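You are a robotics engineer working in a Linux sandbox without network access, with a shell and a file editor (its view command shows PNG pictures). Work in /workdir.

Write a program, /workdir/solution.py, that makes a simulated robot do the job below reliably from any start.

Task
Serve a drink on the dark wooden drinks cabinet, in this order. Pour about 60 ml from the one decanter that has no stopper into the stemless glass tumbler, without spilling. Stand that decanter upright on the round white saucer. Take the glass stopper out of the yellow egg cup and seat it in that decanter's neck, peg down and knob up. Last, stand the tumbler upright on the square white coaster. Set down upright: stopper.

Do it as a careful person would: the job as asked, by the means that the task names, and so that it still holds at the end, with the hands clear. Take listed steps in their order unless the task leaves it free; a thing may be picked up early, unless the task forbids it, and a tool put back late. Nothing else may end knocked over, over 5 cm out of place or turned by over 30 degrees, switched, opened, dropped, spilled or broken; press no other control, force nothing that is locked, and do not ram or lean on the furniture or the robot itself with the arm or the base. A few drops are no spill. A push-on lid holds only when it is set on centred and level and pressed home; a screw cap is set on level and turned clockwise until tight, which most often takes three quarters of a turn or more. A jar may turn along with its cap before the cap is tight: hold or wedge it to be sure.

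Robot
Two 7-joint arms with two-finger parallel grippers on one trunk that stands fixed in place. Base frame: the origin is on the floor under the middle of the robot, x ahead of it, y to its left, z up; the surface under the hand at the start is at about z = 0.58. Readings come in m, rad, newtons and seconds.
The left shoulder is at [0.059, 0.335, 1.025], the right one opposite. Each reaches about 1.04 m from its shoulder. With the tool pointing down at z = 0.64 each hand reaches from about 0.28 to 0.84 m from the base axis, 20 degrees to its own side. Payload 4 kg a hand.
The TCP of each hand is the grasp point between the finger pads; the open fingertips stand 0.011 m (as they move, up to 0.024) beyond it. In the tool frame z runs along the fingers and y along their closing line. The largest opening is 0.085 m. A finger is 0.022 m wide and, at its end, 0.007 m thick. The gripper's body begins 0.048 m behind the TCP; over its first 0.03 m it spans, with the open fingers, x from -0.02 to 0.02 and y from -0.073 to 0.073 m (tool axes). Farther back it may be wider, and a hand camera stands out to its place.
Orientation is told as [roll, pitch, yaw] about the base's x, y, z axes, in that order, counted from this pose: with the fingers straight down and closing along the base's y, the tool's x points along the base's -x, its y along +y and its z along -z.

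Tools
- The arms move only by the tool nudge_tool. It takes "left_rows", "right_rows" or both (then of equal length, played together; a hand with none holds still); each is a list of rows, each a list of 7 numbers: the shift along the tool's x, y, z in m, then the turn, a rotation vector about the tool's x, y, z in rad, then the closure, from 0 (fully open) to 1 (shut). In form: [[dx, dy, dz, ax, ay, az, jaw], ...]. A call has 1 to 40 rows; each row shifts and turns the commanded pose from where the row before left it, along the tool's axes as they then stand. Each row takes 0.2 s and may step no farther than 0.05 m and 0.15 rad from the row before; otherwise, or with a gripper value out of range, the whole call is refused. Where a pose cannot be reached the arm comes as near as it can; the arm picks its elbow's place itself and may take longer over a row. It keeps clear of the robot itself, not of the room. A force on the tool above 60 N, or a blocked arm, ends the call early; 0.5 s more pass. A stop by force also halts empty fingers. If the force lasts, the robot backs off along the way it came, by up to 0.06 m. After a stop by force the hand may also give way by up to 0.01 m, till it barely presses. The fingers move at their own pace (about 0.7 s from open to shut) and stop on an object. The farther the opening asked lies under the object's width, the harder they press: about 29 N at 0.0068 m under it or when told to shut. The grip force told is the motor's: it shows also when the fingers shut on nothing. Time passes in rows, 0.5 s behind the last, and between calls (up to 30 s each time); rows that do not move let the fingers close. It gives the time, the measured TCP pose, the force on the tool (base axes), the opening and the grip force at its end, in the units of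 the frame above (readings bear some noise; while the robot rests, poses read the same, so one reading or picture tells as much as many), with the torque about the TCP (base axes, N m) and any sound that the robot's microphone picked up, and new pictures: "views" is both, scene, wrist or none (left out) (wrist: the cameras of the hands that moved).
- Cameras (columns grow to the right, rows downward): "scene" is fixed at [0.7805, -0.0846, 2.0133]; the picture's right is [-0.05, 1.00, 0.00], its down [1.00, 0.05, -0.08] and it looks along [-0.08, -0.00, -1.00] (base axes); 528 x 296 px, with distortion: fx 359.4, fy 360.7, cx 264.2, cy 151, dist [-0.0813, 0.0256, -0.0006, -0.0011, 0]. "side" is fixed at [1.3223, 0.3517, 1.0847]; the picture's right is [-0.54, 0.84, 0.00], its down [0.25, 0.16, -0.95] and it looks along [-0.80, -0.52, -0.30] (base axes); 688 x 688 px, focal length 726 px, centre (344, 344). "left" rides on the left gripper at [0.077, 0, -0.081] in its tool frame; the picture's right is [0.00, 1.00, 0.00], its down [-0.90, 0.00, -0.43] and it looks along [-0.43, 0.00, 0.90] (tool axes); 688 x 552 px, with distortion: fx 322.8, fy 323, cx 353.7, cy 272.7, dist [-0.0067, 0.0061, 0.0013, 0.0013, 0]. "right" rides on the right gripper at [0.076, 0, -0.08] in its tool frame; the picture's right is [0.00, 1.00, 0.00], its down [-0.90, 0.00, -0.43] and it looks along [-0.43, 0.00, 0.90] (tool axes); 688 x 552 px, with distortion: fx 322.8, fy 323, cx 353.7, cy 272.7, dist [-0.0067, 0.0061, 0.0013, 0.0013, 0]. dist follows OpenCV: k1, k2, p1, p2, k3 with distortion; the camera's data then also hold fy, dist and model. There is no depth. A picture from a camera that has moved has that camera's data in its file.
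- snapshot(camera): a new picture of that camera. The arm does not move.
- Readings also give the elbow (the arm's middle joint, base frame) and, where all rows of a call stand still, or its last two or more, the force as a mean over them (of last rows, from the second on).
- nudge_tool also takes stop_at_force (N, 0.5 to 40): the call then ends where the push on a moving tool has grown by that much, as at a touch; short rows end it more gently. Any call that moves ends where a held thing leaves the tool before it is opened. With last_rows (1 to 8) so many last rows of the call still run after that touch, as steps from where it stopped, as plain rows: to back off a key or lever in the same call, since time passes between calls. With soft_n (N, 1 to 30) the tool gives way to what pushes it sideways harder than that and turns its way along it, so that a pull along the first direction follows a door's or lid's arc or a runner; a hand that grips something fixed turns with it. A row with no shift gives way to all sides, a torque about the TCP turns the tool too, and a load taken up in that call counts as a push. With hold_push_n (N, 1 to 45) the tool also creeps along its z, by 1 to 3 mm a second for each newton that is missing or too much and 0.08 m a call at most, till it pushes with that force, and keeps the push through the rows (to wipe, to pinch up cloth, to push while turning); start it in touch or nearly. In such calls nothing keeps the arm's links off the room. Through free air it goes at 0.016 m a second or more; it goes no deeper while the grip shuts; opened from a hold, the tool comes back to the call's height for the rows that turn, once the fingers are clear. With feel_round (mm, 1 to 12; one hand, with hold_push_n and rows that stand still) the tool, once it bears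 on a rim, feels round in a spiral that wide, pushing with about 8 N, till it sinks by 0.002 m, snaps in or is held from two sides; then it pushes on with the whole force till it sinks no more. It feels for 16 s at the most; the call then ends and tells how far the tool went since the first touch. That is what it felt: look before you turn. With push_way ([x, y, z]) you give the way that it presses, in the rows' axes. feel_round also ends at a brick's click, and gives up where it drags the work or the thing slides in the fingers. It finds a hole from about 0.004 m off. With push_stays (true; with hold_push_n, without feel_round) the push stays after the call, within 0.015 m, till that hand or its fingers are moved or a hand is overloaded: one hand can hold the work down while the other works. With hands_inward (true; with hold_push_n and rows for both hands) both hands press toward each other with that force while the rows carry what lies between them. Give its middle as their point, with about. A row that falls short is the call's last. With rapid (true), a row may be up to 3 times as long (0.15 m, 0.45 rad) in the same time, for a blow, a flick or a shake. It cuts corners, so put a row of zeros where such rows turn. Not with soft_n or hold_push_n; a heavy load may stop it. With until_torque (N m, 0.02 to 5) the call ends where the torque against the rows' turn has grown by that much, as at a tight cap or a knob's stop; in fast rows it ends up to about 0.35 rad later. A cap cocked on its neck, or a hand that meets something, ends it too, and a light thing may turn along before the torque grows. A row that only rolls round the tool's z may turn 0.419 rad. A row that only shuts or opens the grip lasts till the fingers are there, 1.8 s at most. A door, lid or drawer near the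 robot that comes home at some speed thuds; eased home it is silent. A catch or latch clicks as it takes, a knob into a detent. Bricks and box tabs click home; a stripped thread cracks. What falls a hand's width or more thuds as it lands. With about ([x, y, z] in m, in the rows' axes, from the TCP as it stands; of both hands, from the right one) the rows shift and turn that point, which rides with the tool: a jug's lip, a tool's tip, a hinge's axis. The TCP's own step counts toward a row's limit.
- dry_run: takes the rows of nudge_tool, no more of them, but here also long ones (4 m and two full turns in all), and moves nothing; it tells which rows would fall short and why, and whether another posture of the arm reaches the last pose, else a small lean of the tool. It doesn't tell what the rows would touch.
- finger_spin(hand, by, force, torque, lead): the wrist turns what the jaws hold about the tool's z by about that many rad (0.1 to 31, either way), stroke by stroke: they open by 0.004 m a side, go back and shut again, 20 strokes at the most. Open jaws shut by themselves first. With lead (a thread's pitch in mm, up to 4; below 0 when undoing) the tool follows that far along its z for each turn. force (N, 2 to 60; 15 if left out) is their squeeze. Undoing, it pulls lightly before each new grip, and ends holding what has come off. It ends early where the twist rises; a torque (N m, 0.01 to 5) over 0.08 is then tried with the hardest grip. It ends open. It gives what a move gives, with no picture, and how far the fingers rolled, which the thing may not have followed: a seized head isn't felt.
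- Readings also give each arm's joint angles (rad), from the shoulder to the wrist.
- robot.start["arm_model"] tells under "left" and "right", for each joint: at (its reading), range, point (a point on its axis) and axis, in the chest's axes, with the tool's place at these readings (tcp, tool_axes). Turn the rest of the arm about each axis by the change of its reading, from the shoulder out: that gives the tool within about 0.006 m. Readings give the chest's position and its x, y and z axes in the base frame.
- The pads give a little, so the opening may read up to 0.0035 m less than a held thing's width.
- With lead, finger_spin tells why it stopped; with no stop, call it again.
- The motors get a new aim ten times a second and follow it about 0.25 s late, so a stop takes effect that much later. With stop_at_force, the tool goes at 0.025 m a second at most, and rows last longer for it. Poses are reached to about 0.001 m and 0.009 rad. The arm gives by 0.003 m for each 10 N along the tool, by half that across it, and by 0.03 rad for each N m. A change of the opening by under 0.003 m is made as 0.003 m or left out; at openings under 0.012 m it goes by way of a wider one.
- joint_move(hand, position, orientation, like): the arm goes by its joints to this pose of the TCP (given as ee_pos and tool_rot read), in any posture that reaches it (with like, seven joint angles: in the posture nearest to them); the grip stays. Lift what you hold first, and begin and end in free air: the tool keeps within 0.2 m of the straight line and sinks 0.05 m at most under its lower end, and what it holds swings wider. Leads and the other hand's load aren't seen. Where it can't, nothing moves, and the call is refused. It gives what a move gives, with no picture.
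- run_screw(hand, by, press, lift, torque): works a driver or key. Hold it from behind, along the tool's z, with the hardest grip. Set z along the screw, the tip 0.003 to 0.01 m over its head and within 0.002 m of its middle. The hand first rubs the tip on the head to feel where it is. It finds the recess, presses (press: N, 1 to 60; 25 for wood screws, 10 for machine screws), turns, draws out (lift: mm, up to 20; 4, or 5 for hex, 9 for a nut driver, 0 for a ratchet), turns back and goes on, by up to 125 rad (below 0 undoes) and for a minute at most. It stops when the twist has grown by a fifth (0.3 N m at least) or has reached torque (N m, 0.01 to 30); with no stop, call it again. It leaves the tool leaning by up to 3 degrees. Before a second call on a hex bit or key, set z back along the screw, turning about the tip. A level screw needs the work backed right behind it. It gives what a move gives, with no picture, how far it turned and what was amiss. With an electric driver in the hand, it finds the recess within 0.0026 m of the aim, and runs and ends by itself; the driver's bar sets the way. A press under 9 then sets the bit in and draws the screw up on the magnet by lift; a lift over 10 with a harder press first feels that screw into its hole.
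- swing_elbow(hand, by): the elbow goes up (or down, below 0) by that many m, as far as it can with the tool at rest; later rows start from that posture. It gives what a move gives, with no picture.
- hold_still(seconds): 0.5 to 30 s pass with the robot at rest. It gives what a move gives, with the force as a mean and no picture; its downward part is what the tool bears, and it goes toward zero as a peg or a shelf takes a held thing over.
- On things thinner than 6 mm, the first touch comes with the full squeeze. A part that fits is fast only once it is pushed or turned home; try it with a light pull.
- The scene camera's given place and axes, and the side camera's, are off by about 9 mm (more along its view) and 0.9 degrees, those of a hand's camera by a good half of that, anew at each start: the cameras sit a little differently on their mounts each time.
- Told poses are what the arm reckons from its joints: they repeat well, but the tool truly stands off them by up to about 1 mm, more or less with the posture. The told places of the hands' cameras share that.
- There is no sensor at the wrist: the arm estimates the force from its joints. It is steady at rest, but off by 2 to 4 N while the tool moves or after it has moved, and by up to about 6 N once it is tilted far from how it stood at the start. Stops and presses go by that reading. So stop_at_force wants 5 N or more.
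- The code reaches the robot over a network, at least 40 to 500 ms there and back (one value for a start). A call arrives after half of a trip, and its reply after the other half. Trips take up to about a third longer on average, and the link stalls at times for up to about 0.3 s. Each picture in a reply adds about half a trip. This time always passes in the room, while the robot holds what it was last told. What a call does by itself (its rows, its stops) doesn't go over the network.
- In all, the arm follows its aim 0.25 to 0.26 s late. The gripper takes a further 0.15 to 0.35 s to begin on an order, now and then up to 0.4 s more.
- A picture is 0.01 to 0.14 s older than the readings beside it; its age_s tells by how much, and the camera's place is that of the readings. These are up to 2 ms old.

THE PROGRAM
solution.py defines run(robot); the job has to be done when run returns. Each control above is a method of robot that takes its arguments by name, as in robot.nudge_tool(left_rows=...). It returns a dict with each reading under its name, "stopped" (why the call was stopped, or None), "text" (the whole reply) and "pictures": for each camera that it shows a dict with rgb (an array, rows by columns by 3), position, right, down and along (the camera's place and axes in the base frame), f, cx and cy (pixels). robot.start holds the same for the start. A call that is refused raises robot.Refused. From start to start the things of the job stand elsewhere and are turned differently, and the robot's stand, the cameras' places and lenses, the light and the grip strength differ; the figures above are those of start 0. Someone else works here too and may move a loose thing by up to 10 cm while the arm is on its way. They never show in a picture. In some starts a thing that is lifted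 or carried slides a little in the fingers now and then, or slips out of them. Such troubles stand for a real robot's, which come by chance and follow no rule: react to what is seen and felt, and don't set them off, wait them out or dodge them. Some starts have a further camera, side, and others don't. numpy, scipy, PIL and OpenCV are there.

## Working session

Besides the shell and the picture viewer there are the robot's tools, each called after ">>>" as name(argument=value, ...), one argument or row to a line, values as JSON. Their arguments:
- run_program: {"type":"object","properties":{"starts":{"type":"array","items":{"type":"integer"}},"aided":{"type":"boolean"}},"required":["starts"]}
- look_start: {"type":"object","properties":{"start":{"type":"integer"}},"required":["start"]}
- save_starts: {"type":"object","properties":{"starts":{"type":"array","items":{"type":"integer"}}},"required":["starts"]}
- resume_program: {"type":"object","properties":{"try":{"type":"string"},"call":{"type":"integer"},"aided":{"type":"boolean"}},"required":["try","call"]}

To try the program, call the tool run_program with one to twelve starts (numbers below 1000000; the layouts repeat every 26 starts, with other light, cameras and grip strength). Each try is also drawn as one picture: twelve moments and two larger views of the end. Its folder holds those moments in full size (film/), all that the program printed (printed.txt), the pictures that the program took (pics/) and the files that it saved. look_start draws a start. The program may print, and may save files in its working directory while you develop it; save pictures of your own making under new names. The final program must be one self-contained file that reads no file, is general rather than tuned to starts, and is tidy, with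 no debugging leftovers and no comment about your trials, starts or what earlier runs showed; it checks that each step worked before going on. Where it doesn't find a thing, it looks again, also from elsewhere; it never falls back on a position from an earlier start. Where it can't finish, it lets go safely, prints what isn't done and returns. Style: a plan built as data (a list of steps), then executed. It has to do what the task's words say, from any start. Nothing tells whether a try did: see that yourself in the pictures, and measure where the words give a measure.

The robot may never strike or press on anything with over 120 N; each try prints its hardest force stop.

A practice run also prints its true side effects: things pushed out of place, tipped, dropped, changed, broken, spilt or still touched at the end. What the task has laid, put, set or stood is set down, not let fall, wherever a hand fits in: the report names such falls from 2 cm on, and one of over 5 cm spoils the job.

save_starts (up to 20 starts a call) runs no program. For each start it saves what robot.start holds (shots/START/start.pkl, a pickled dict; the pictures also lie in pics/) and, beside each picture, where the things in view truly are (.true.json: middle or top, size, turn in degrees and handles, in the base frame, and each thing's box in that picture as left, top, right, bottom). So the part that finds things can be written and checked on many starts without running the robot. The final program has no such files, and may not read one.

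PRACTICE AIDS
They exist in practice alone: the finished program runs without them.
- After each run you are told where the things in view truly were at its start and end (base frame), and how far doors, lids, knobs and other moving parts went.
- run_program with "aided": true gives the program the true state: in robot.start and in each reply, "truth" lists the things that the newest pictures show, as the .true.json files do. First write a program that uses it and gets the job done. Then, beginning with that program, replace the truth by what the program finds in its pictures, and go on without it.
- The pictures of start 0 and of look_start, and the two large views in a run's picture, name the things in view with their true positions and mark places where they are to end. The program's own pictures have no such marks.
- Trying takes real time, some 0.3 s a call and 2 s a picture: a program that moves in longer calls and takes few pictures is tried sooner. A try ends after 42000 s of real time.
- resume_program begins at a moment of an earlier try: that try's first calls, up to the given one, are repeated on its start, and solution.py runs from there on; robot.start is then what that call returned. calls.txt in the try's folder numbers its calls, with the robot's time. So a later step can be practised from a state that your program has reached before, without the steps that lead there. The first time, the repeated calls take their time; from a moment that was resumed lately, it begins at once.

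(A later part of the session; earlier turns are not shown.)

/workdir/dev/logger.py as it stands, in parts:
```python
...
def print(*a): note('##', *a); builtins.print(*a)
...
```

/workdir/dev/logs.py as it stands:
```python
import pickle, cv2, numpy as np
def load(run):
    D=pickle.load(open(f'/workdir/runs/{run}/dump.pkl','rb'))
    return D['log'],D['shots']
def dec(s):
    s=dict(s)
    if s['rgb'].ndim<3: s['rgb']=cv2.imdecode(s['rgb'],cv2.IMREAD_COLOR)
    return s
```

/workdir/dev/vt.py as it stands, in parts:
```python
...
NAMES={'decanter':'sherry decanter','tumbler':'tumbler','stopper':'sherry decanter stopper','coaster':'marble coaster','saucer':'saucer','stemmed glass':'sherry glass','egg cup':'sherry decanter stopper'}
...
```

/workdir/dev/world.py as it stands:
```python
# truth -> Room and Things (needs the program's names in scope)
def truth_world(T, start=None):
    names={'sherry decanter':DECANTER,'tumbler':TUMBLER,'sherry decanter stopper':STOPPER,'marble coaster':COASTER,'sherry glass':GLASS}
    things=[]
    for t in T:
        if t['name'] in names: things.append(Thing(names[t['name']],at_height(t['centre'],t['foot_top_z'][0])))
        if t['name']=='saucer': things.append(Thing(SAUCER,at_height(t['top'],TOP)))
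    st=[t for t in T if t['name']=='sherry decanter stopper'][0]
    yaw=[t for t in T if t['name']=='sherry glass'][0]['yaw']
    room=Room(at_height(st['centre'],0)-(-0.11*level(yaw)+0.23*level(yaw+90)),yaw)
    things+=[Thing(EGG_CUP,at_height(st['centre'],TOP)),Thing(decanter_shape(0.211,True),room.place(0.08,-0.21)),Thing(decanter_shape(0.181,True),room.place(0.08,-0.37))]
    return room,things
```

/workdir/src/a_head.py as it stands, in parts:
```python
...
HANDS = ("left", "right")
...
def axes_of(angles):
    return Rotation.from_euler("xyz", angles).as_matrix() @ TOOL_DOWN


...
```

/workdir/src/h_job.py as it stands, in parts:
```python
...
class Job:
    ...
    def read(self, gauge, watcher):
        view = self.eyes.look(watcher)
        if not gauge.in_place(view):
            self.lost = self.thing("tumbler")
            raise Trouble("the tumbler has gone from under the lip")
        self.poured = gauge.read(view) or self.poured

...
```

View /tmp/a.png

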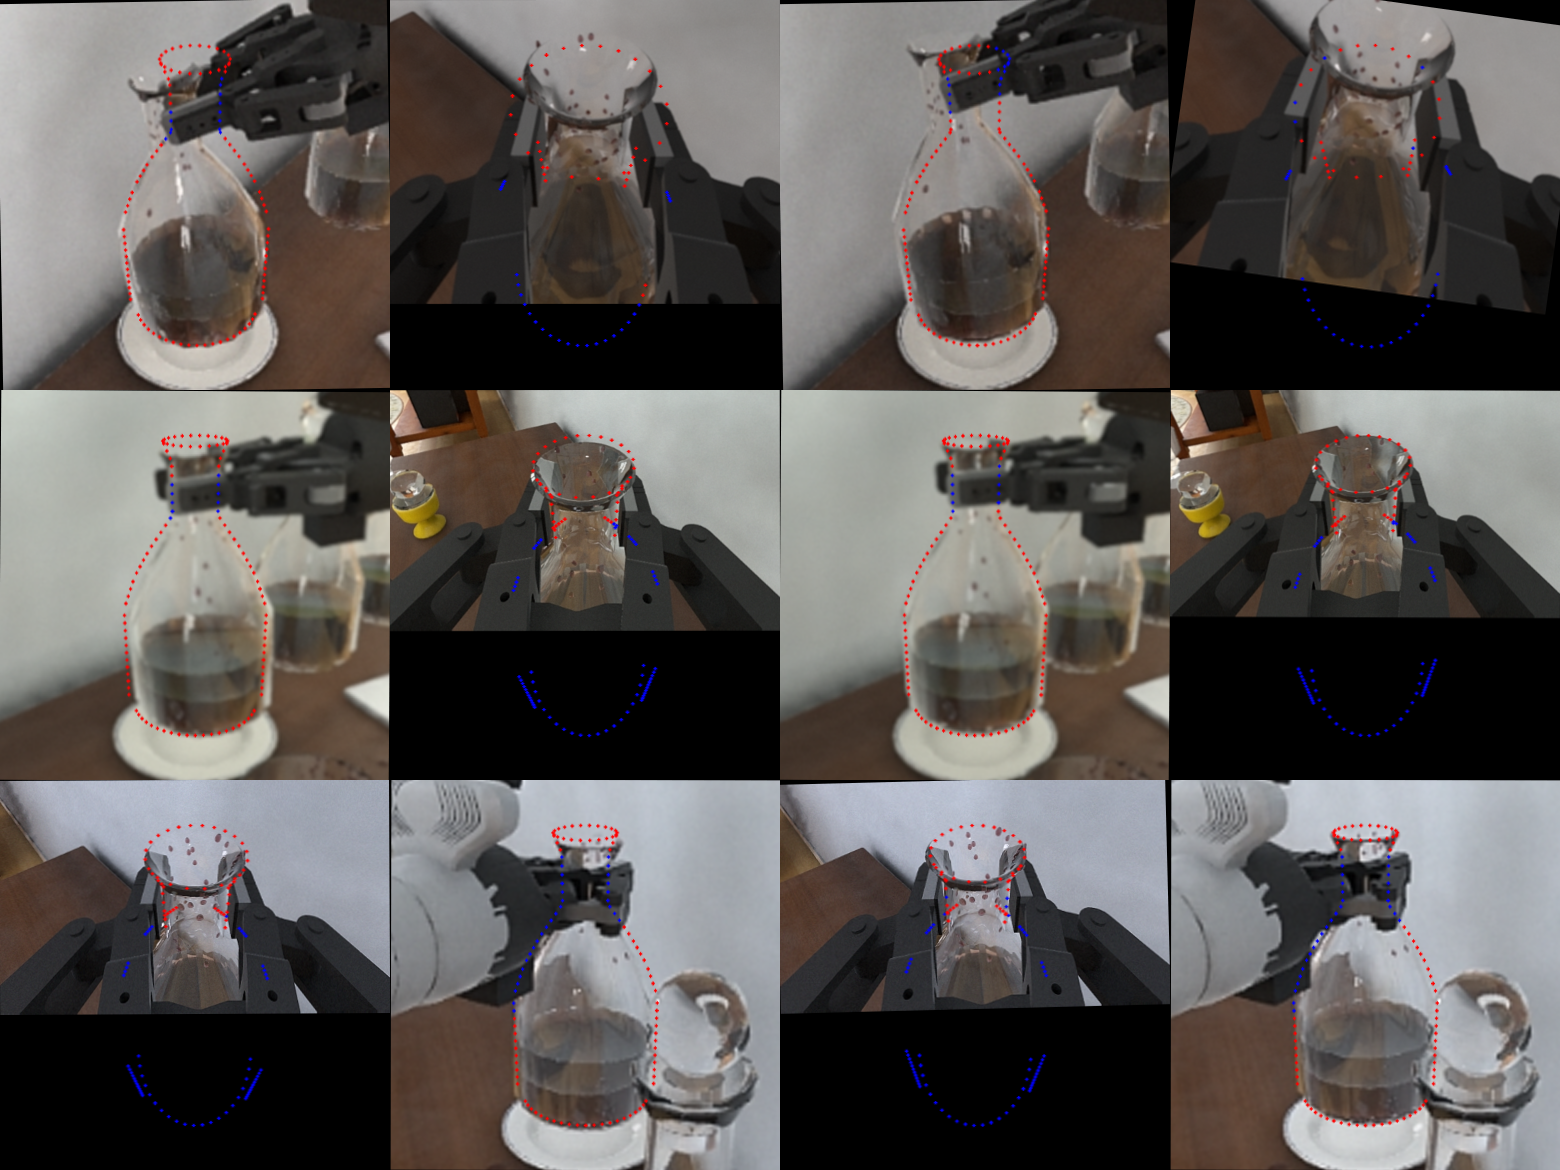

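```bash
cd /workdir && cat > dev/inhand.py <<'E'
exec(open('/workdir/dev/vt.py').read())
name=sys.argv[1]; every=float(sys.argv[2])
for run in sys.argv[3:]:
    L,S=logs.load(run); st={}; last=None; h=None; print(run)
    holds={s['call']:s['hold'] for s in S}
    for i,(n,tag,kw,r) in enumerate(L):
        st.update(r); T=[t for t in r.get('truth') or [] if t['name']==NAMES[name]]
        hs=[h for h in HANDS if T and st[h+'_grip_force']>10 and np.linalg.norm(np.array(T[0]['centre'])-st[h+'_ee_pos'])<0.1]
        if not hs: continue
        h=hs[0]; R=axes_of(st[h+'_tool_rot']); c=(np.array(T[0]['centre'])-st[h+'_ee_pos'])@R*1000
        if last is None or np.linalg.norm(c-last)>every:
            print('  ',i,'%.0f'%st['t'],tag[:22],np.round(c,0),'tilt',T[0]['tilt'],'w',st[h+'_gripper_width'],'f',st[h+'_grip_force'],'down',np.round(-R[2],2)); last=c
E
python3 dev/inhand.py decanter 2.5 011_start26 011_start27 011_start30; grep -v -E " read |TRUEM" runs/011_start27/notes.txt | cut -c1-150 | sed -n 5,62p
```

```text
011_start26
   48 121 grip/take/ready_to_pou [-66.   0.  25.] tilt 0 w 0.0336 f 29.8 down [-0.94  0.01  0.34]
   52 132 glide/carry/pour/_run_ [-56.   1.  44.] tilt 19 w 0.0333 f 29.6 down [-0.94 -0.    0.33]
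   53 135 glide/carry/pour/_run_ [-66.   1.  25.] tilt 4 w 0.0327 f 30.0 down [-0.94  0.02  0.35]
   55 141 glide/carry/pour/_run_ [-69.   1.  28.] tilt 1 w 0.0327 f 30.0 down [-0.94  0.    0.34]
   60 153 tip/pour/_run_code/_ru [-70.  -4.  28.] tilt 51 w 0.0339 f 29.9 down [-0.55 -0.82  0.19]
   64 159 wait/pour/_run_code/_r [-70.  -6.  26.] tilt 73 w 0.0348 f 29.6 down [-0.2  -0.98  0.07]
   84 178 tip/meter/pour/_run_co [-70.  -8.  24.] tilt 81 w 0.0351 f 29.7 down [-0.05 -1.    0.02]
   126 226 tip/pour/_run_code/_ru [-72.  -0.  28.] tilt 2 w 0.0327 f 30.1 down [-0.94  0.01  0.34]
   130 238 glide/carry/put/move/s [-74.  -0.  36.] tilt 7 w 0.0333 f 29.6 down [-0.94  0.    0.34]
011_start27
   46 125 grip/take/ready_to_pou [-70.   1.   5.] tilt 0 w 0.0331 f 29.7 down [-1.   -0.    0.08]
   50 137 glide/carry/pour/_run_ [-62.   1.  33.] tilt 27 w 0.0329 f 30.2 down [-1.    0.01  0.08]
   51 140 glide/carry/pour/_run_ [-71.   1.  -1.] tilt 6 w 0.0329 f 29.9 down [-1.   -0.01  0.09]
   58 158 tip/pour/_run_code/_ru [-74.  -9.   2.] tilt 48 w 0.0355 f 29.4 down [-0.57 -0.82  0.05]
   107 212 read/meter/pour [-74. -10.  -0.] tilt 90 w 0.036 f 29.7 down [ 0.14 -0.99 -0.01]
   184 323 tip/pour/_run_code/_ru [-76.  -0.   3.] tilt 2 w 0.0329 f 30.0 down [-1.    0.    0.08]
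011_start30
   43 107 grip/take/ready_to_pou [-69.   0.   6.] tilt 0 w 0.0333 f 32.4 down [-1.   -0.    0.09]
   49 122 glide/carry/pour/_run_ [-80.   0.   5.] tilt 1 w 0.0371 f 31.5 down [-1.   -0.    0.09]
   50 130 glide/carry/pour/_run_ [-76.   0.   4.] tilt 1 w 0.0333 f 31.9 down [-1.    0.    0.08]
   58 147 tip/pour/_run_code/_ru [-75.   5.   4.] tilt 74 w 0.0343 f 31.3 down [-0.21  0.98  0.02]
   73 160 tip/meter/pour/_run_co [-75.   7.   3.] tilt 79 w 0.0347 f 31.8 down [-0.1   1.    0.01]
   103 185 tip/meter/pour/_run_co [-74.  10.   4.] tilt 91 w 0.0357 f 32.3 down [ 0.13  0.99 -0.01]
   129 216 tip/pour/_run_code/_ru [-76.   0.   5.] tilt 2 w 0.0329 f 31.7 down [-1.    0.    0.09]
   134 228 glide/put/move/stand [-77.   0.   8.] tilt 3 w 0.0329 f 31.6 down [-1.   -0.    0.09]
   164 274 grip/take/move/stand [-64.   2.  24.] tilt 2 w 0.0336 f 31.5 down [-0.94 -0.02  0.35]
49 confirm tumbler l fit 0.38 shift (-0.4 1.4) err (-0.2 2.0)
57 confirm tumbler l fit 0.48 shift (-0.6 -1.7) err (-0.8 0.3)
60 confirm tumbler l fit 0.49 shift (-0.4 -1.9) err (-0.6 0.1)
63 confirm tumbler l fit 0.47 shift (-0.6 -1.7) err (-0.8 0.3)
## stand the decanter on the saucer: the saucer is not to be seen in its place
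208 seek saucer err (-0.4 0.3)
## stand the decanter on the saucer: the saucer is not to be seen in its place
236 seek saucer err (-0.4 0.3)
240 confirm saucer l fit 0.46 shift (-0.3 0.4) err (-0.7 0.7)
245 confirm saucer lr fit 0.40 shift (-0.2 0.0) err (-1.0 0.7)
245 see_in_hand decanter 0.31 tilt 2.5 true 3 err (-0.5 -0.6 1.5) w 0.0329
249 confirm saucer lr fit 0.40 shift (0.0 -0.6) err (-0.7 0.1)
249 see_in_hand decanter 0.31 tilt 0.0 true 0 err (-0.0 -0.3 1.8) w 0.0329
251 lower 4.2
256 confirm decanter lr fit 0.31 shift (3.8 -3.9) err (3.0 -1.2) tilt 2
265 confirm stopper lr fit 0.54 shift (0.5 0.6) err (0.2 -0.0)
269 confirm stopper lr fit 0.53 shift (0.0 0.3) err (0.2 0.3)
272 take left stopper cost 0.5 w 0.0396 f 30.2 stopper 0.00 tilt 0.0 true 0 err (-0.8 0.3 -0.5) w 0.0396
## seat the stopper in the decanter: joint_move was refused: it found no way there; nothing moved
277 confirm decanter r fit 0.47 shift (5.1 0.4) err (8.1 -0.8) tilt 2
285 confirm decanter lr fit 0.39 shift (-6.5 3.9) err (1.6 3.1) tilt 2
285 see_in_hand stopper 0.41 tilt 0.3 true 0 err (0.9 0.6 0.1) w 0.0396
289 confirm decanter lr fit 0.38 shift (6.6 -4.4) err (8.2 -1.2) tilt 2
289 see_in_hand stopper 0.42 tilt 1.7 true 0 err (0.5 0.4 2.3) w 0.0396
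292 lower 28.5
## seat the stopper in the decanter: the stopper did not come to rest where it should
313 seek decanter err (0.7 -0.7) tilt 2
317 confirm decanter r fit 0.28 shift (15.1 -5.4) err (15.7 -6.1) tilt 2
## seat the stopper in the decanter: the decanter is off its place
339 seek decanter err (-0.0 1.4) tilt 2
344 confirm decanter r fit 0.35 shift (4.0 -1.2) err (4.0 0.2) tilt 2
350 confirm decanter lr fit 0.29 shift (0.3 -0.4) err (4.3 -0.2) tilt 2
350 see_in_hand stopper 0.32 tilt 6.1 true 2 err (-1.6 0.8 1.0) w 0.0396
354 confirm decanter lr fit 0.28 shift (-1.8 -1.4) err (2.5 -1.6) tilt 2
354 see_in_hand stopper 0.36 tilt 6.9 true 7 err (0.5 -0.1 -1.0) w 0.0396
358 lower 12.8
361 lower 12.9
365 lower 12.7
369 lower 13.0
372 lower 13.1
375 lower 1.3
380 confirm stopper lr fit 0.38 shift (0.8 0.5) err (1.2 -0.8) tilt 2
389 confirm tumbler lr fit 0.27 shift (-0.1 -2.1) err (-0.3 -0.1)
393 confirm tumbler lr fit 0.25 shift (0.2 -0.3) err (-0.1 -0.5)
396 take left tumbler cost 1.4 w 0.0772 f 29.9 tumbler 0.00 tilt 0.0 true 0 err (1.4 -0.2 0.0) w 0.0772
399 confirm coaster r fit 0.88 shift (1.2 0.4) err (1.2 0.8)
406 confirm coaster lr fit 0.41 shift (-0.7 -0.4) err (0.5 0.4)
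406 see_in_hand tumbler 0.44 tilt 1.2 true 0 err (1.7 0.4 -0.7) w 0.0772
410 confirm coaster lr fit 0.41 shift (-1.1 -0.8) err (0.1 0.1)
410 see_in_hand tumbler 0.44 tilt 0.7 true 1 err (0.9 0.7 -0.4) w 0.0772
412 lower 0.9
417 confirm tumbler lr fit 0.40 shift (-1.4 1.0) err (0.8 0.9)
## done, with about 57 ml in the tumbler
calls 426 pictures 136 t 843.5 cpu 44
END decanter {'centre': [0.681, -0.253, 0.689], 'tilt': 2}
END tumbler {'centre': [0.483, -0.314, 0.634], 'tilt': 0}
END stopper {'centre': [0.681, -0.256, 0.799], 'tilt': 2}
END coaster {'centre': [0.484, -0.315, 0.584], 'tilt': 0}
```

```bash
cd /workdir && wc -l src/* dev/* && cat src/a_head.py src/b_view.py src/c_things.py
```

```text
    94 src/a_head.py
   193 src/b_view.py
   118 src/c_things.py
   114 src/d_arm.py
   291 src/e_plan.py
    84 src/f_hands.py
   241 src/g_eyes.py
   579 src/h_job.py
    41 dev/ba.py
    66 dev/base.py
     7 dev/build.sh
    29 dev/e1.py
    42 dev/e2.py
    47 dev/e3.py
    48 dev/e4.py
    72 dev/fake.py
     2 dev/fakeall.sh
    12 dev/inhand.py
    42 dev/kin0.py
    77 dev/logger.py
     8 dev/logs.py
    14 dev/mont.py
     4 dev/mounts.pkl
    14 dev/truth.py
    18 dev/vis0.py
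    75 dev/vt.py
    12 dev/world.py
  2344 total
"""Serve a drink on the drinks cabinet.

The program finds the cabinet in the scene picture, surveys its top with the hand cameras and
finds each thing by the outline that its shape must have there. Every motion is tried out on a
model of the arms (reach, joint ranges, shoulder torque, clearance) before it is made. One hand
pours while the other one watches the level in the tumbler. The job itself is the list PLAN.

Lengths are in metres, in the base frame. Headings, dips, tilts and swivels are in degrees.
"""
import warnings
from collections import namedtuple
from copy import copy
from dataclasses import dataclass, replace
from functools import partial
from itertools import product

import cv2
import numpy as np
from scipy.optimize import least_squares
from scipy.sparse.csgraph import dijkstra
from scipy.spatial.transform import Rotation

HANDS = ("left", "right")
UP = np.array([0.0, 0.0, 1.0])
TOP = 0.58                          # height of the cabinet's top
CABINET = np.array([0.20, 0.48])    # half its depth and half its length
OPENING = 0.085                     # of a gripper


class Trouble(Exception):
    """A step cannot go on as planned."""


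# ------------------------------------------------------------------------------------ geometry

TOOL_DOWN = np.diag([-1.0, 1.0, -1.0])


def unit(v):
    return v / np.linalg.norm(v, axis=-1, keepdims=True)


def dot(a, b):
    return np.sum(a * b, axis=-1)


def apart(a, b):
    """Distance between two places, seen from above."""
    return float(np.hypot(a[0] - b[0], a[1] - b[1]))


def at_height(place, z):
    return np.array([place[0], place[1], z])


def level(heading):
    return np.array([np.cos(np.radians(heading)), np.sin(np.radians(heading)), 0.0])


def bearing(v):
    return float(np.degrees(np.arctan2(v[1], v[0])))


def turn(vector):
    return cv2.Rodrigues(np.asarray(vector, float))[0]


def turn_between(a, b):
    """Rotation vector, in the axes of a, that takes a to b."""
    return Rotation.from_matrix(np.swapaxes(a, -1, -2) @ b).as_rotvec()


def facing(heading, dip):
    """Tool axes with the fingers along the heading, dipped, closing level, the camera on top."""
    h, d = np.radians(heading), np.radians(dip)
    ch, sh, cd, sd = np.cos(h), np.sin(h), np.cos(d), np.sin(d)
    return np.array([[ch * sd, sh, ch * cd], [sh * sd, -ch, sh * cd], [cd, 0.0, -sd]])


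def axes_of(angles):
    return Rotation.from_euler("xyz", angles).as_matrix() @ TOOL_DOWN


def angles_of(axes):
    with warnings.catch_warnings():
        warnings.simplefilter("ignore")
        return Rotation.from_matrix(axes @ TOOL_DOWN).as_euler("xyz")


def ring(radius, z, count):
    a = np.linspace(0, 2 * np.pi, count, endpoint=False)
    return np.column_stack([radius * np.cos(a), radius * np.sin(a), np.full(count, z)])




# ------------------------------------------------------------------------------------ pictures

class View:
    """A picture without its distortion, with its camera, and the edges in it."""

    def __init__(self, picture, mounts, hiders=()):
        self.camera, self.mounts = picture["camera"], mounts
        self.told = np.array(picture["position"]), np.array([picture[k] for k in ("right", "down", "along")])
        self.focal = np.array([picture["f"], picture.get("fy", picture["f"])], np.float32)
        self.centre = np.array([picture["cx"], picture["cy"]], np.float32) - 0.5
        lens = np.array([[self.focal[0], 0, self.centre[0]], [0, self.focal[1], self.centre[1]], [0, 0, 1]])
        rgb = np.ascontiguousarray(picture["rgb"])
        maps = cv2.initUndistortRectifyMap(lens, np.array(picture.get("dist", np.zeros(5))), None, lens,
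                                           rgb.shape[1::-1], cv2.CV_32FC1)
        self.rgb = cv2.remap(rgb, *maps, cv2.INTER_CUBIC, borderMode=cv2.BORDER_REPLICATE)
        self.hiders, self.fields = hiders, {}
        self.mask()

    def frame(self, mount=None):
        """Place and axes (as rows) of the camera, put right by what is known of its mount."""
        mount = self.mounts[self.camera] if mount is None else mount
        position, axes = self.told
        return position + mount[3:] @ axes, turn(mount[:3]) @ axes

    @property
    def eye(self):
        return self.frame()[0]

    def project(self, points, mount=None):
        position, axes = self.frame(mount)
        local = (points - position) @ axes.T
        return local[..., :2] / np.maximum(local[..., 2:], 1e-3) * self.focal + self.centre, local[..., 2]

    @staticmethod
    def sample(image, pixels):
        flat = np.ascontiguousarray(pixels, np.float32).reshape(-1, pixels.shape[-2], 2)
        parts = [cv2.remap(image, part, None, cv2.INTER_LINEAR) for part in np.array_split(flat, 1 + len(flat) // 30000)]
        return np.concatenate(parts).reshape(pixels.shape[:-1] + image.shape[2:])

    def at(self, image, points):
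        """What an image of this view shows at points, and whether they are in sight."""
        pixels, depth = self.project(points)
        return self.sample(image, pixels), (depth > 0.02) & (depth < self.sample(self.depth, pixels))

    def mask(self):
        """Work out up to which depth nothing hides each pixel; the hiders are convex bodies, given by points."""
        self.depth = np.pad(np.full(np.subtract(self.rgb.shape[:2], 8), 9.0, np.float32), 4)
        for pixels, depth in sorted(map(self.project, self.hiders), key=lambda body: -body[1].mean()):
            if (depth > 0.01).sum() > 2:
                hull = cv2.convexHull(pixels[depth > 0.01].clip(-9000, 9000).astype(np.int32))
                cv2.fillConvexPoly(self.depth[4:-4, 4:-4], hull - 4, max(float(depth.mean()), 0.0))

    def bare(self):
        """This view as if nothing hid anything in it."""
        view = copy(self)
        view.hiders = ()
        view.mask()
        return view

    def share(self, colour):
        """How much each pixel is of this colour, from 0 to 1."""
        rgb = self.rgb.astype(np.float32)
        red, green, blue = np.moveaxis(rgb, 2, 0)
        bright = np.percentile(rgb[::4, ::4].min(axis=2), 92)
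        if colour == "white":
            return np.log(np.maximum(rgb.min(axis=2), 0.25 * bright) + 25) / 0.9
        if colour == "yellow":
            return (((np.minimum(red, 1.1 * green) - blue) / (red + 25) - 0.25) / 0.4).clip(0, 1)
        return np.interp(green / bright, (0.08, 0.2, 0.34, 0.48), (0, 1, 1, 0)).astype(np.float32)

    def field(self, colour, blur):
        """For a colour: the way in which it fades. For none: the edges' direction, as a doubled angle.

        Either is about 1 long on a clear edge.
        """
        if (colour, blur) not in self.fields:
            image = self.share(colour)[..., None] if colour else np.sqrt(self.rgb.astype(np.float32) + 12)
            if colour or not blur:
                spread = max(blur, 0.8)
                smooth = cv2.GaussianBlur(image, (0, 0), spread)
                gx, gy = (cv2.Sobel(smooth, cv2.CV_32F, a, 1 - a, scale=1 / 8) for a in (1, 0))
            if colour:
                field = -2.5 * np.hypot(spread, 1) * np.dstack([gx, gy])
            elif blur:
                field = cv2.GaussianBlur(self.field(None, 0), (0, 0), blur)
            else:
                strength = (gx * gx + gy * gy).mean(axis=2)
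                floor = 4 * np.percentile(strength[::3, ::3], 40) + 0.002
                field = np.dstack([(gx * gx - gy * gy).mean(axis=2), 2 * (gx * gy).mean(axis=2)])
                field /= np.sqrt((strength + 0.3) * (strength + floor))[..., None]
            self.fields[colour, blur] = field.astype(np.float32)
        return self.fields[colour, blur]

    def across(self, points, normals, colour, blur):
        """How well edges run through points across these normals, and whether they are in sight."""
        field, seen = self.at(self.field(colour, blur), points)
        x, y = np.moveaxis(normals @ self.frame()[1][:2].T, -1, 0)
        square = x * x + y * y + 1e-12
        if colour:
            return (field[..., 0] * x + field[..., 1] * y) / np.sqrt(square), seen
        return (field[..., 0] * (x * x - y * y) + field[..., 1] * 2 * x * y) / square, seen


class Round:
    """The outline of a round thing: walls of (height, radius); rings and a ball of (height, radius, degrees in view)."""

    def __init__(self, walls=(), rings=(), ball=None, colour=None, step=0.006):
        self.colour, self.ball = colour, ball
        self.walls = np.array([(z0 + t * (z1 - z0), r0 + t * (r1 - r0), (r1 - r0) / (z1 - z0))
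                               for wall in walls for (z0, r0), (z1, r1) in zip(wall, wall[1:])
                               for t in self.shares(np.hypot(z1 - z0, r1 - r0) / step)] * 2).reshape(-1, 3)
        self.rings = np.array([(z, r, np.radians(arc) * (t - 0.5)) for z, r, arc in rings
                               for t in self.shares(np.radians(arc) * r / step)]).reshape(-1, 3)
        self.around = np.radians(ball[2]) * (self.shares(np.radians(ball[2]) * ball[1] / step) - 0.5) if ball else None

    @staticmethod
    def shares(count):
        count = max(1, round(count))
        return (np.arange(count) + 0.5) / count

    def __call__(self, foot, up, eye):
        """For each pose: points on the outline, the outward normals there, and which of the points exist."""
        rise = dot(eye - foot, up)[:, None]
        front = eye - foot - rise * up
        far = np.linalg.norm(front, axis=1, keepdims=True) + 1e-9
        frame = np.stack([front / far, np.cross(up, front / far), up + 0 * front], axis=1)
        z, r, slope = self.walls.T
        cos = (r - slope * (z - rise)) / far
        exists = np.abs(cos) < 0.97
        sin = np.sqrt(1 - cos.clip(-1, 1) ** 2) * np.repeat([1, -1], len(z) // 2)
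        parts = [((r * cos, r * sin, z), (cos, sin, -slope))]
        z, r, angle = self.rings.T
        cos, sin = np.cos(angle), np.sin(angle)
        parts.append(((r * cos, r * sin, z), ((rise - z) * cos, (rise - z) * sin, r - far * cos)))
        if self.ball:
            (z, r, _), dip = self.ball, np.arctan2(rise - self.ball[0], far)
            normal = -np.sin(dip) * np.cos(self.around), np.sin(self.around), np.cos(dip) * np.cos(self.around)
            parts.append(((r * normal[0], r * normal[1], z + r * normal[2]), normal))
        points, normals = (np.concatenate([np.stack(np.broadcast_arrays(*part[i], far)[:3], axis=2) for part in parts], axis=1)
                           for i in (0, 1))
        exists = np.pad(exists, ((0, 0), (0, points.shape[1] - exists.shape[1])), constant_values=True)
        return foot[:, None] + points @ frame, normals @ frame, exists


class Slab:
    """The outline of a level slab with four corners. Its pose is the middle of its underside, and its heading."""

    def __init__(self, half, height, colour=None, step=0.008):
        self.colour, self.height = colour, height
        self.edge = np.array([(half[k % 2], half[1 - k % 2] * (1.9 * t - 0.95), 90 * k)
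                              for k in range(4) for t in Round.shares(2 * half[1 - k % 2] / step)])

    def __call__(self, foot, ahead, eye):
        out, along, side = self.edge.T
        angle = np.arctan2(ahead[..., 1:2], ahead[..., :1]) + np.radians(side) + 0 * foot[:, :1]
        outward = np.stack([np.cos(angle), np.sin(angle), 0 * angle], axis=2)
        tangent = np.cross(UP, outward)
        points = foot[:, None] + out[:, None] * outward + along[:, None] * tangent
        points[..., 2] += np.where(dot(eye - points, outward) > 0, 0.15, 1) * self.height
        return points, np.cross(tangent, eye - points), np.ones(angle.shape, bool)


def match(outline, foot, axis, views, coarse=0.0):
    """How well an outline shows at each of these poses, give or take so much; and how much of it is in sight."""
    total, count = 0.0, 0.0
    for view in views:
        points, normals, exists = outline(foot, axis, view.eye)
        spread = 0.5 * coarse * view.focal[0] / np.linalg.norm(points[len(points) // 2].mean(axis=0) - view.eye)
        fit, seen = view.across(points, normals, outline.colour, 2 ** round(np.log2(spread)) if spread > 0.7 else 0)
        total, count = total + np.mean(fit * (seen & exists), axis=1), count + np.mean(seen & exists, axis=1)
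    return total / (count + 0.3), count


def search(score, start, steps, reach, finest=0.0003, rivals=1):
    """The best values on a grid about a start, refined. score takes values and a length for how coarse they are.

    steps are the grid's (the first is a length), and reach tells how many of them it goes each way.
    """
    steps, results = np.array(steps, float), []
    grid = start + steps * np.array(list(product(*(range(-n, n + 1) for n in np.broadcast_to(reach, len(steps))))))
    scores = np.concatenate([score(part, steps[0]) for part in np.array_split(grid, 1 + len(grid) // 4000)])
    near = np.array(list(product(*[(-2, -1, 0, 1, 2) if len(steps) < 3 else (-1, 0, 1)] * len(steps))))
    for _ in range(rivals):
        best, step = grid[np.argmax(scores)], steps
        scores[(np.abs(grid - best) < 2.5 * steps).all(axis=1)] = -np.inf
        while step[0] > finest:
            step = step * 0.6
            fits = score(best + near * step, step[0])
            best = best + near[np.argmax(fits)] * step
        results.append((float(fits.max()), best))
    return max(results, key=lambda result: result[0])


# ------------------------------------------------------------------------------------ the things

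# profile: (height, radius) from the foot up. bulk: (radius, top) of cylinders that enclose it.
# clear: how well its outline matches at least where it is in plain sight.
Shape = namedtuple("Shape", "name profile bulk outline clear")
# How a thing is taken: the height of the grasp over its foot, how far the TCP stays short of its
# axis, the dips of the fingers, their opening before and on it, and the weight to reckon with.
Grasp = namedtuple("Grasp", "height short dips opening width weight")
# What a thing is made to bear, and how high that stands with its foot over the bearer's foot.
Seat = namedtuple("Seat", "rider height")
KNOB = (0.05, 0.0185)               # height and radius of a stopper's knob
PEG = 0.025                         # length of its peg
BOWL = ((0.012, 0.0333), (0.092, 0.0372))       # height and radius of the tumbler's inside, at its floor and rim


def decanter_shape(height, stoppered):
    body = [(z * (height - 0.05) / 0.151, r) for z, r in (
        (0, 0.052), (0.082, 0.052), (0.105, 0.044), (0.125, 0.033), (0.151, 0.0155))]
    profile = (*body, (height - 0.014, 0.0155), (height, 0.0215))
    outline = Round([((0.008, 0.052), *profile[1:])], [(0.002, 0.048, 150), (height - 0.001, 0.021, 360)],
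                    ball=(height - PEG + KNOB[0], KNOB[1], 280) if stoppered else None)
    bulk = ((0.053, 0.10), (0.04, 0.135), (0.025, height + 0.045) if stoppered else (0.022, height))
    return Shape("stoppered decanter" if stoppered else "decanter", profile, bulk, outline, 0.2)


DECANTER = decanter_shape(0.201, stoppered=False)
NECK = DECANTER._replace(outline=Round([DECANTER.profile[-3:]], [(0.2, 0.021, 360)], step=0.004))
TUMBLER = Shape("tumbler", ((0, 0.0355), (0.092, 0.04)), ((0.04, 0.092),),
                Round([((0.002, 0.0355), (0.092, 0.04))], [(0.001, 0.0355, 160), (0.092, 0.039, 360)]), 0.22)
STOPPER = Shape("stopper", ((0, 0.011), (PEG, 0.011), (PEG, 0.024), (0.03, 0.024), KNOB, (0.069, 0.005)),
                ((0.024, 0.032), (0.018, 0.069)), Round(rings=[(0.027, 0.024, 260)], ball=(*KNOB, 360), step=0.004), 0.25)
EGG_CUP = Shape("egg cup", ((0, 0.022), (0.062, 0.025)), ((0.025, 0.062),),
                Round([((0.003, 0.0205), (0.017, 0.01), (0.032, 0.021), (0.045, 0.0245), (0.06, 0.025))],
                      [(0.003, 0.0205, 170), (0.045, 0.0235, 100)], colour="yellow", step=0.004), 0.15)
SAUCER = Shape("saucer", ((0, 0.035), (0.017, 0.066)), ((0.066, 0.017),),
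               Round(rings=[(0.0135, 0.0664, 360)], colour="white", step=0.008), 0.5)
COASTER = Shape("coaster", ((0, 0.045), (0.008, 0.045)), ((0.06, 0.008),), Slab((0.0443, 0.0443), 0.0075, "white"), 0.5)
GLASS = Shape("stemmed glass", ((0, 0.026), (0.11, 0.026)), ((0.027, 0.11),),
              Round([((0.065, 0.021), (0.11, 0.025))], [(0.002, 0.026, 360), (0.11, 0.025, 360)]), 0.22)

GRASPS = {"decanter": Grasp(0.171, 0.0, (5, 12, 20), 0.075, 0.032, 12.6),
          "stopper": Grasp(0.051, 0.006, (30, 50, 70, 88), 0.065, 0.039, 1.0),
          "tumbler": Grasp(0.069, 0.003, (12, 25, 40), OPENING, 0.077, 3.0)}
SEATS = {"saucer": Seat("decanter", 0.0065), "coaster": Seat("tumbler", 0.008),
         "egg cup": Seat("stopper", 0.037), "decanter": Seat("stopper", 0.176)}


@dataclass(eq=False)
class Thing:
    shape: Shape
    foot: np.ndarray

    @property
    def name(self):
        return self.shape.name

    @property
    def height(self):
        return self.shape.profile[-1][0]

    @property
    def seat(self):
        return self.foot + SEATS[self.name].height * UP


class Room:
    """What does not move, as blocks in the cabinet's frame: u toward the wall, v to the left."""

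    def __init__(self, middle, heading):
        self.middle, self.heading = at_height(middle, 0.0), heading
        self.axes = np.array([level(heading), level(heading + 90), UP])
        self.blocks = [self.block(*b) for b in (
            ((0, 0), 0, CABINET, 0.0, TOP),                     # the cabinet
            ((0.708, 0), 0, (0.5, 3.0), 0.0, 3.0),              # the wall
            ((0.665, 0), 0, (0.5, 3.0), 0.98, 3.0),             # the picture on it
            ((-0.883, 0.711), 26.6, (0.45, 0.45), 0.0, 0.90))]  # the armchair
        self.blocks.append((np.array([0.035, 0, 0.38]), np.eye(3), np.array([0.14, 0.485, 0.38])))  # the robot's beam
        self.posts = [(-0.05, 0.0, 0.06, 2.0), (0.059, 0.335, 0.06, 1.0), (0.059, -0.335, 0.06, 1.0)]

    def block(self, middle, heading, half, bottom, top):
        heading += self.heading
        return (self.place(*middle, (top + bottom) / 2), np.array([level(heading), level(heading + 90), UP]),
                np.array([*half, (top - bottom) / 2]))

    def place(self, u, v, z=TOP):
        return self.middle + np.array([u, v, z]) @ self.axes

    def inside(self, places):
        """How far places lie inside the edges of the cabinet's top."""
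        return (CABINET - np.abs((places - self.middle) @ self.axes[:2].T)).min(axis=-1)

    def spots(self, step, margin):
        us, vs = (np.linspace(margin - h, h - margin, round(2 * (h - margin) / step) + 1) for h in CABINET)
        return np.array([self.place(u, v) for u in us for v in vs])

    def distance(self, points, things, cabinet=True):
        """Distance from points to the nearest piece of the room or of these things."""
        points = points.astype(np.float32)
        x, y, z = np.moveaxis(points, -1, 0).copy()
        nearest = np.full(x.shape, np.inf, np.float32)
        for middle, axes, half in self.blocks[0 if cabinet else 1:]:
            sides = [np.abs(float(a) * x + float(b) * y + float(c) * z - float(middle @ (a, b, c))) - float(h)
                     for (a, b, c), h in zip(axes, half)]
            nearest = np.minimum(nearest, outside(*sides))
        for cx, cy, radius, top in self.posts + [(*t.foot[:2], r, t.foot[2] + h) for t in things for r, h in t.shape.bulk]:
            across = np.sqrt((x - float(cx)) ** 2 + (y - float(cy)) ** 2)
            nearest = np.minimum(nearest, outside(across - radius, z - float(top)))
        return nearest


def outside(*sides):
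    """Signed distance to a body, from the signed distances to its faces."""
    deepest = sides[0]
    for side in sides[1:]:
        deepest = np.maximum(deepest, side)
    return np.sqrt(sum(np.maximum(side, 0) ** 2 for side in sides)) + np.minimum(deepest, 0)
```

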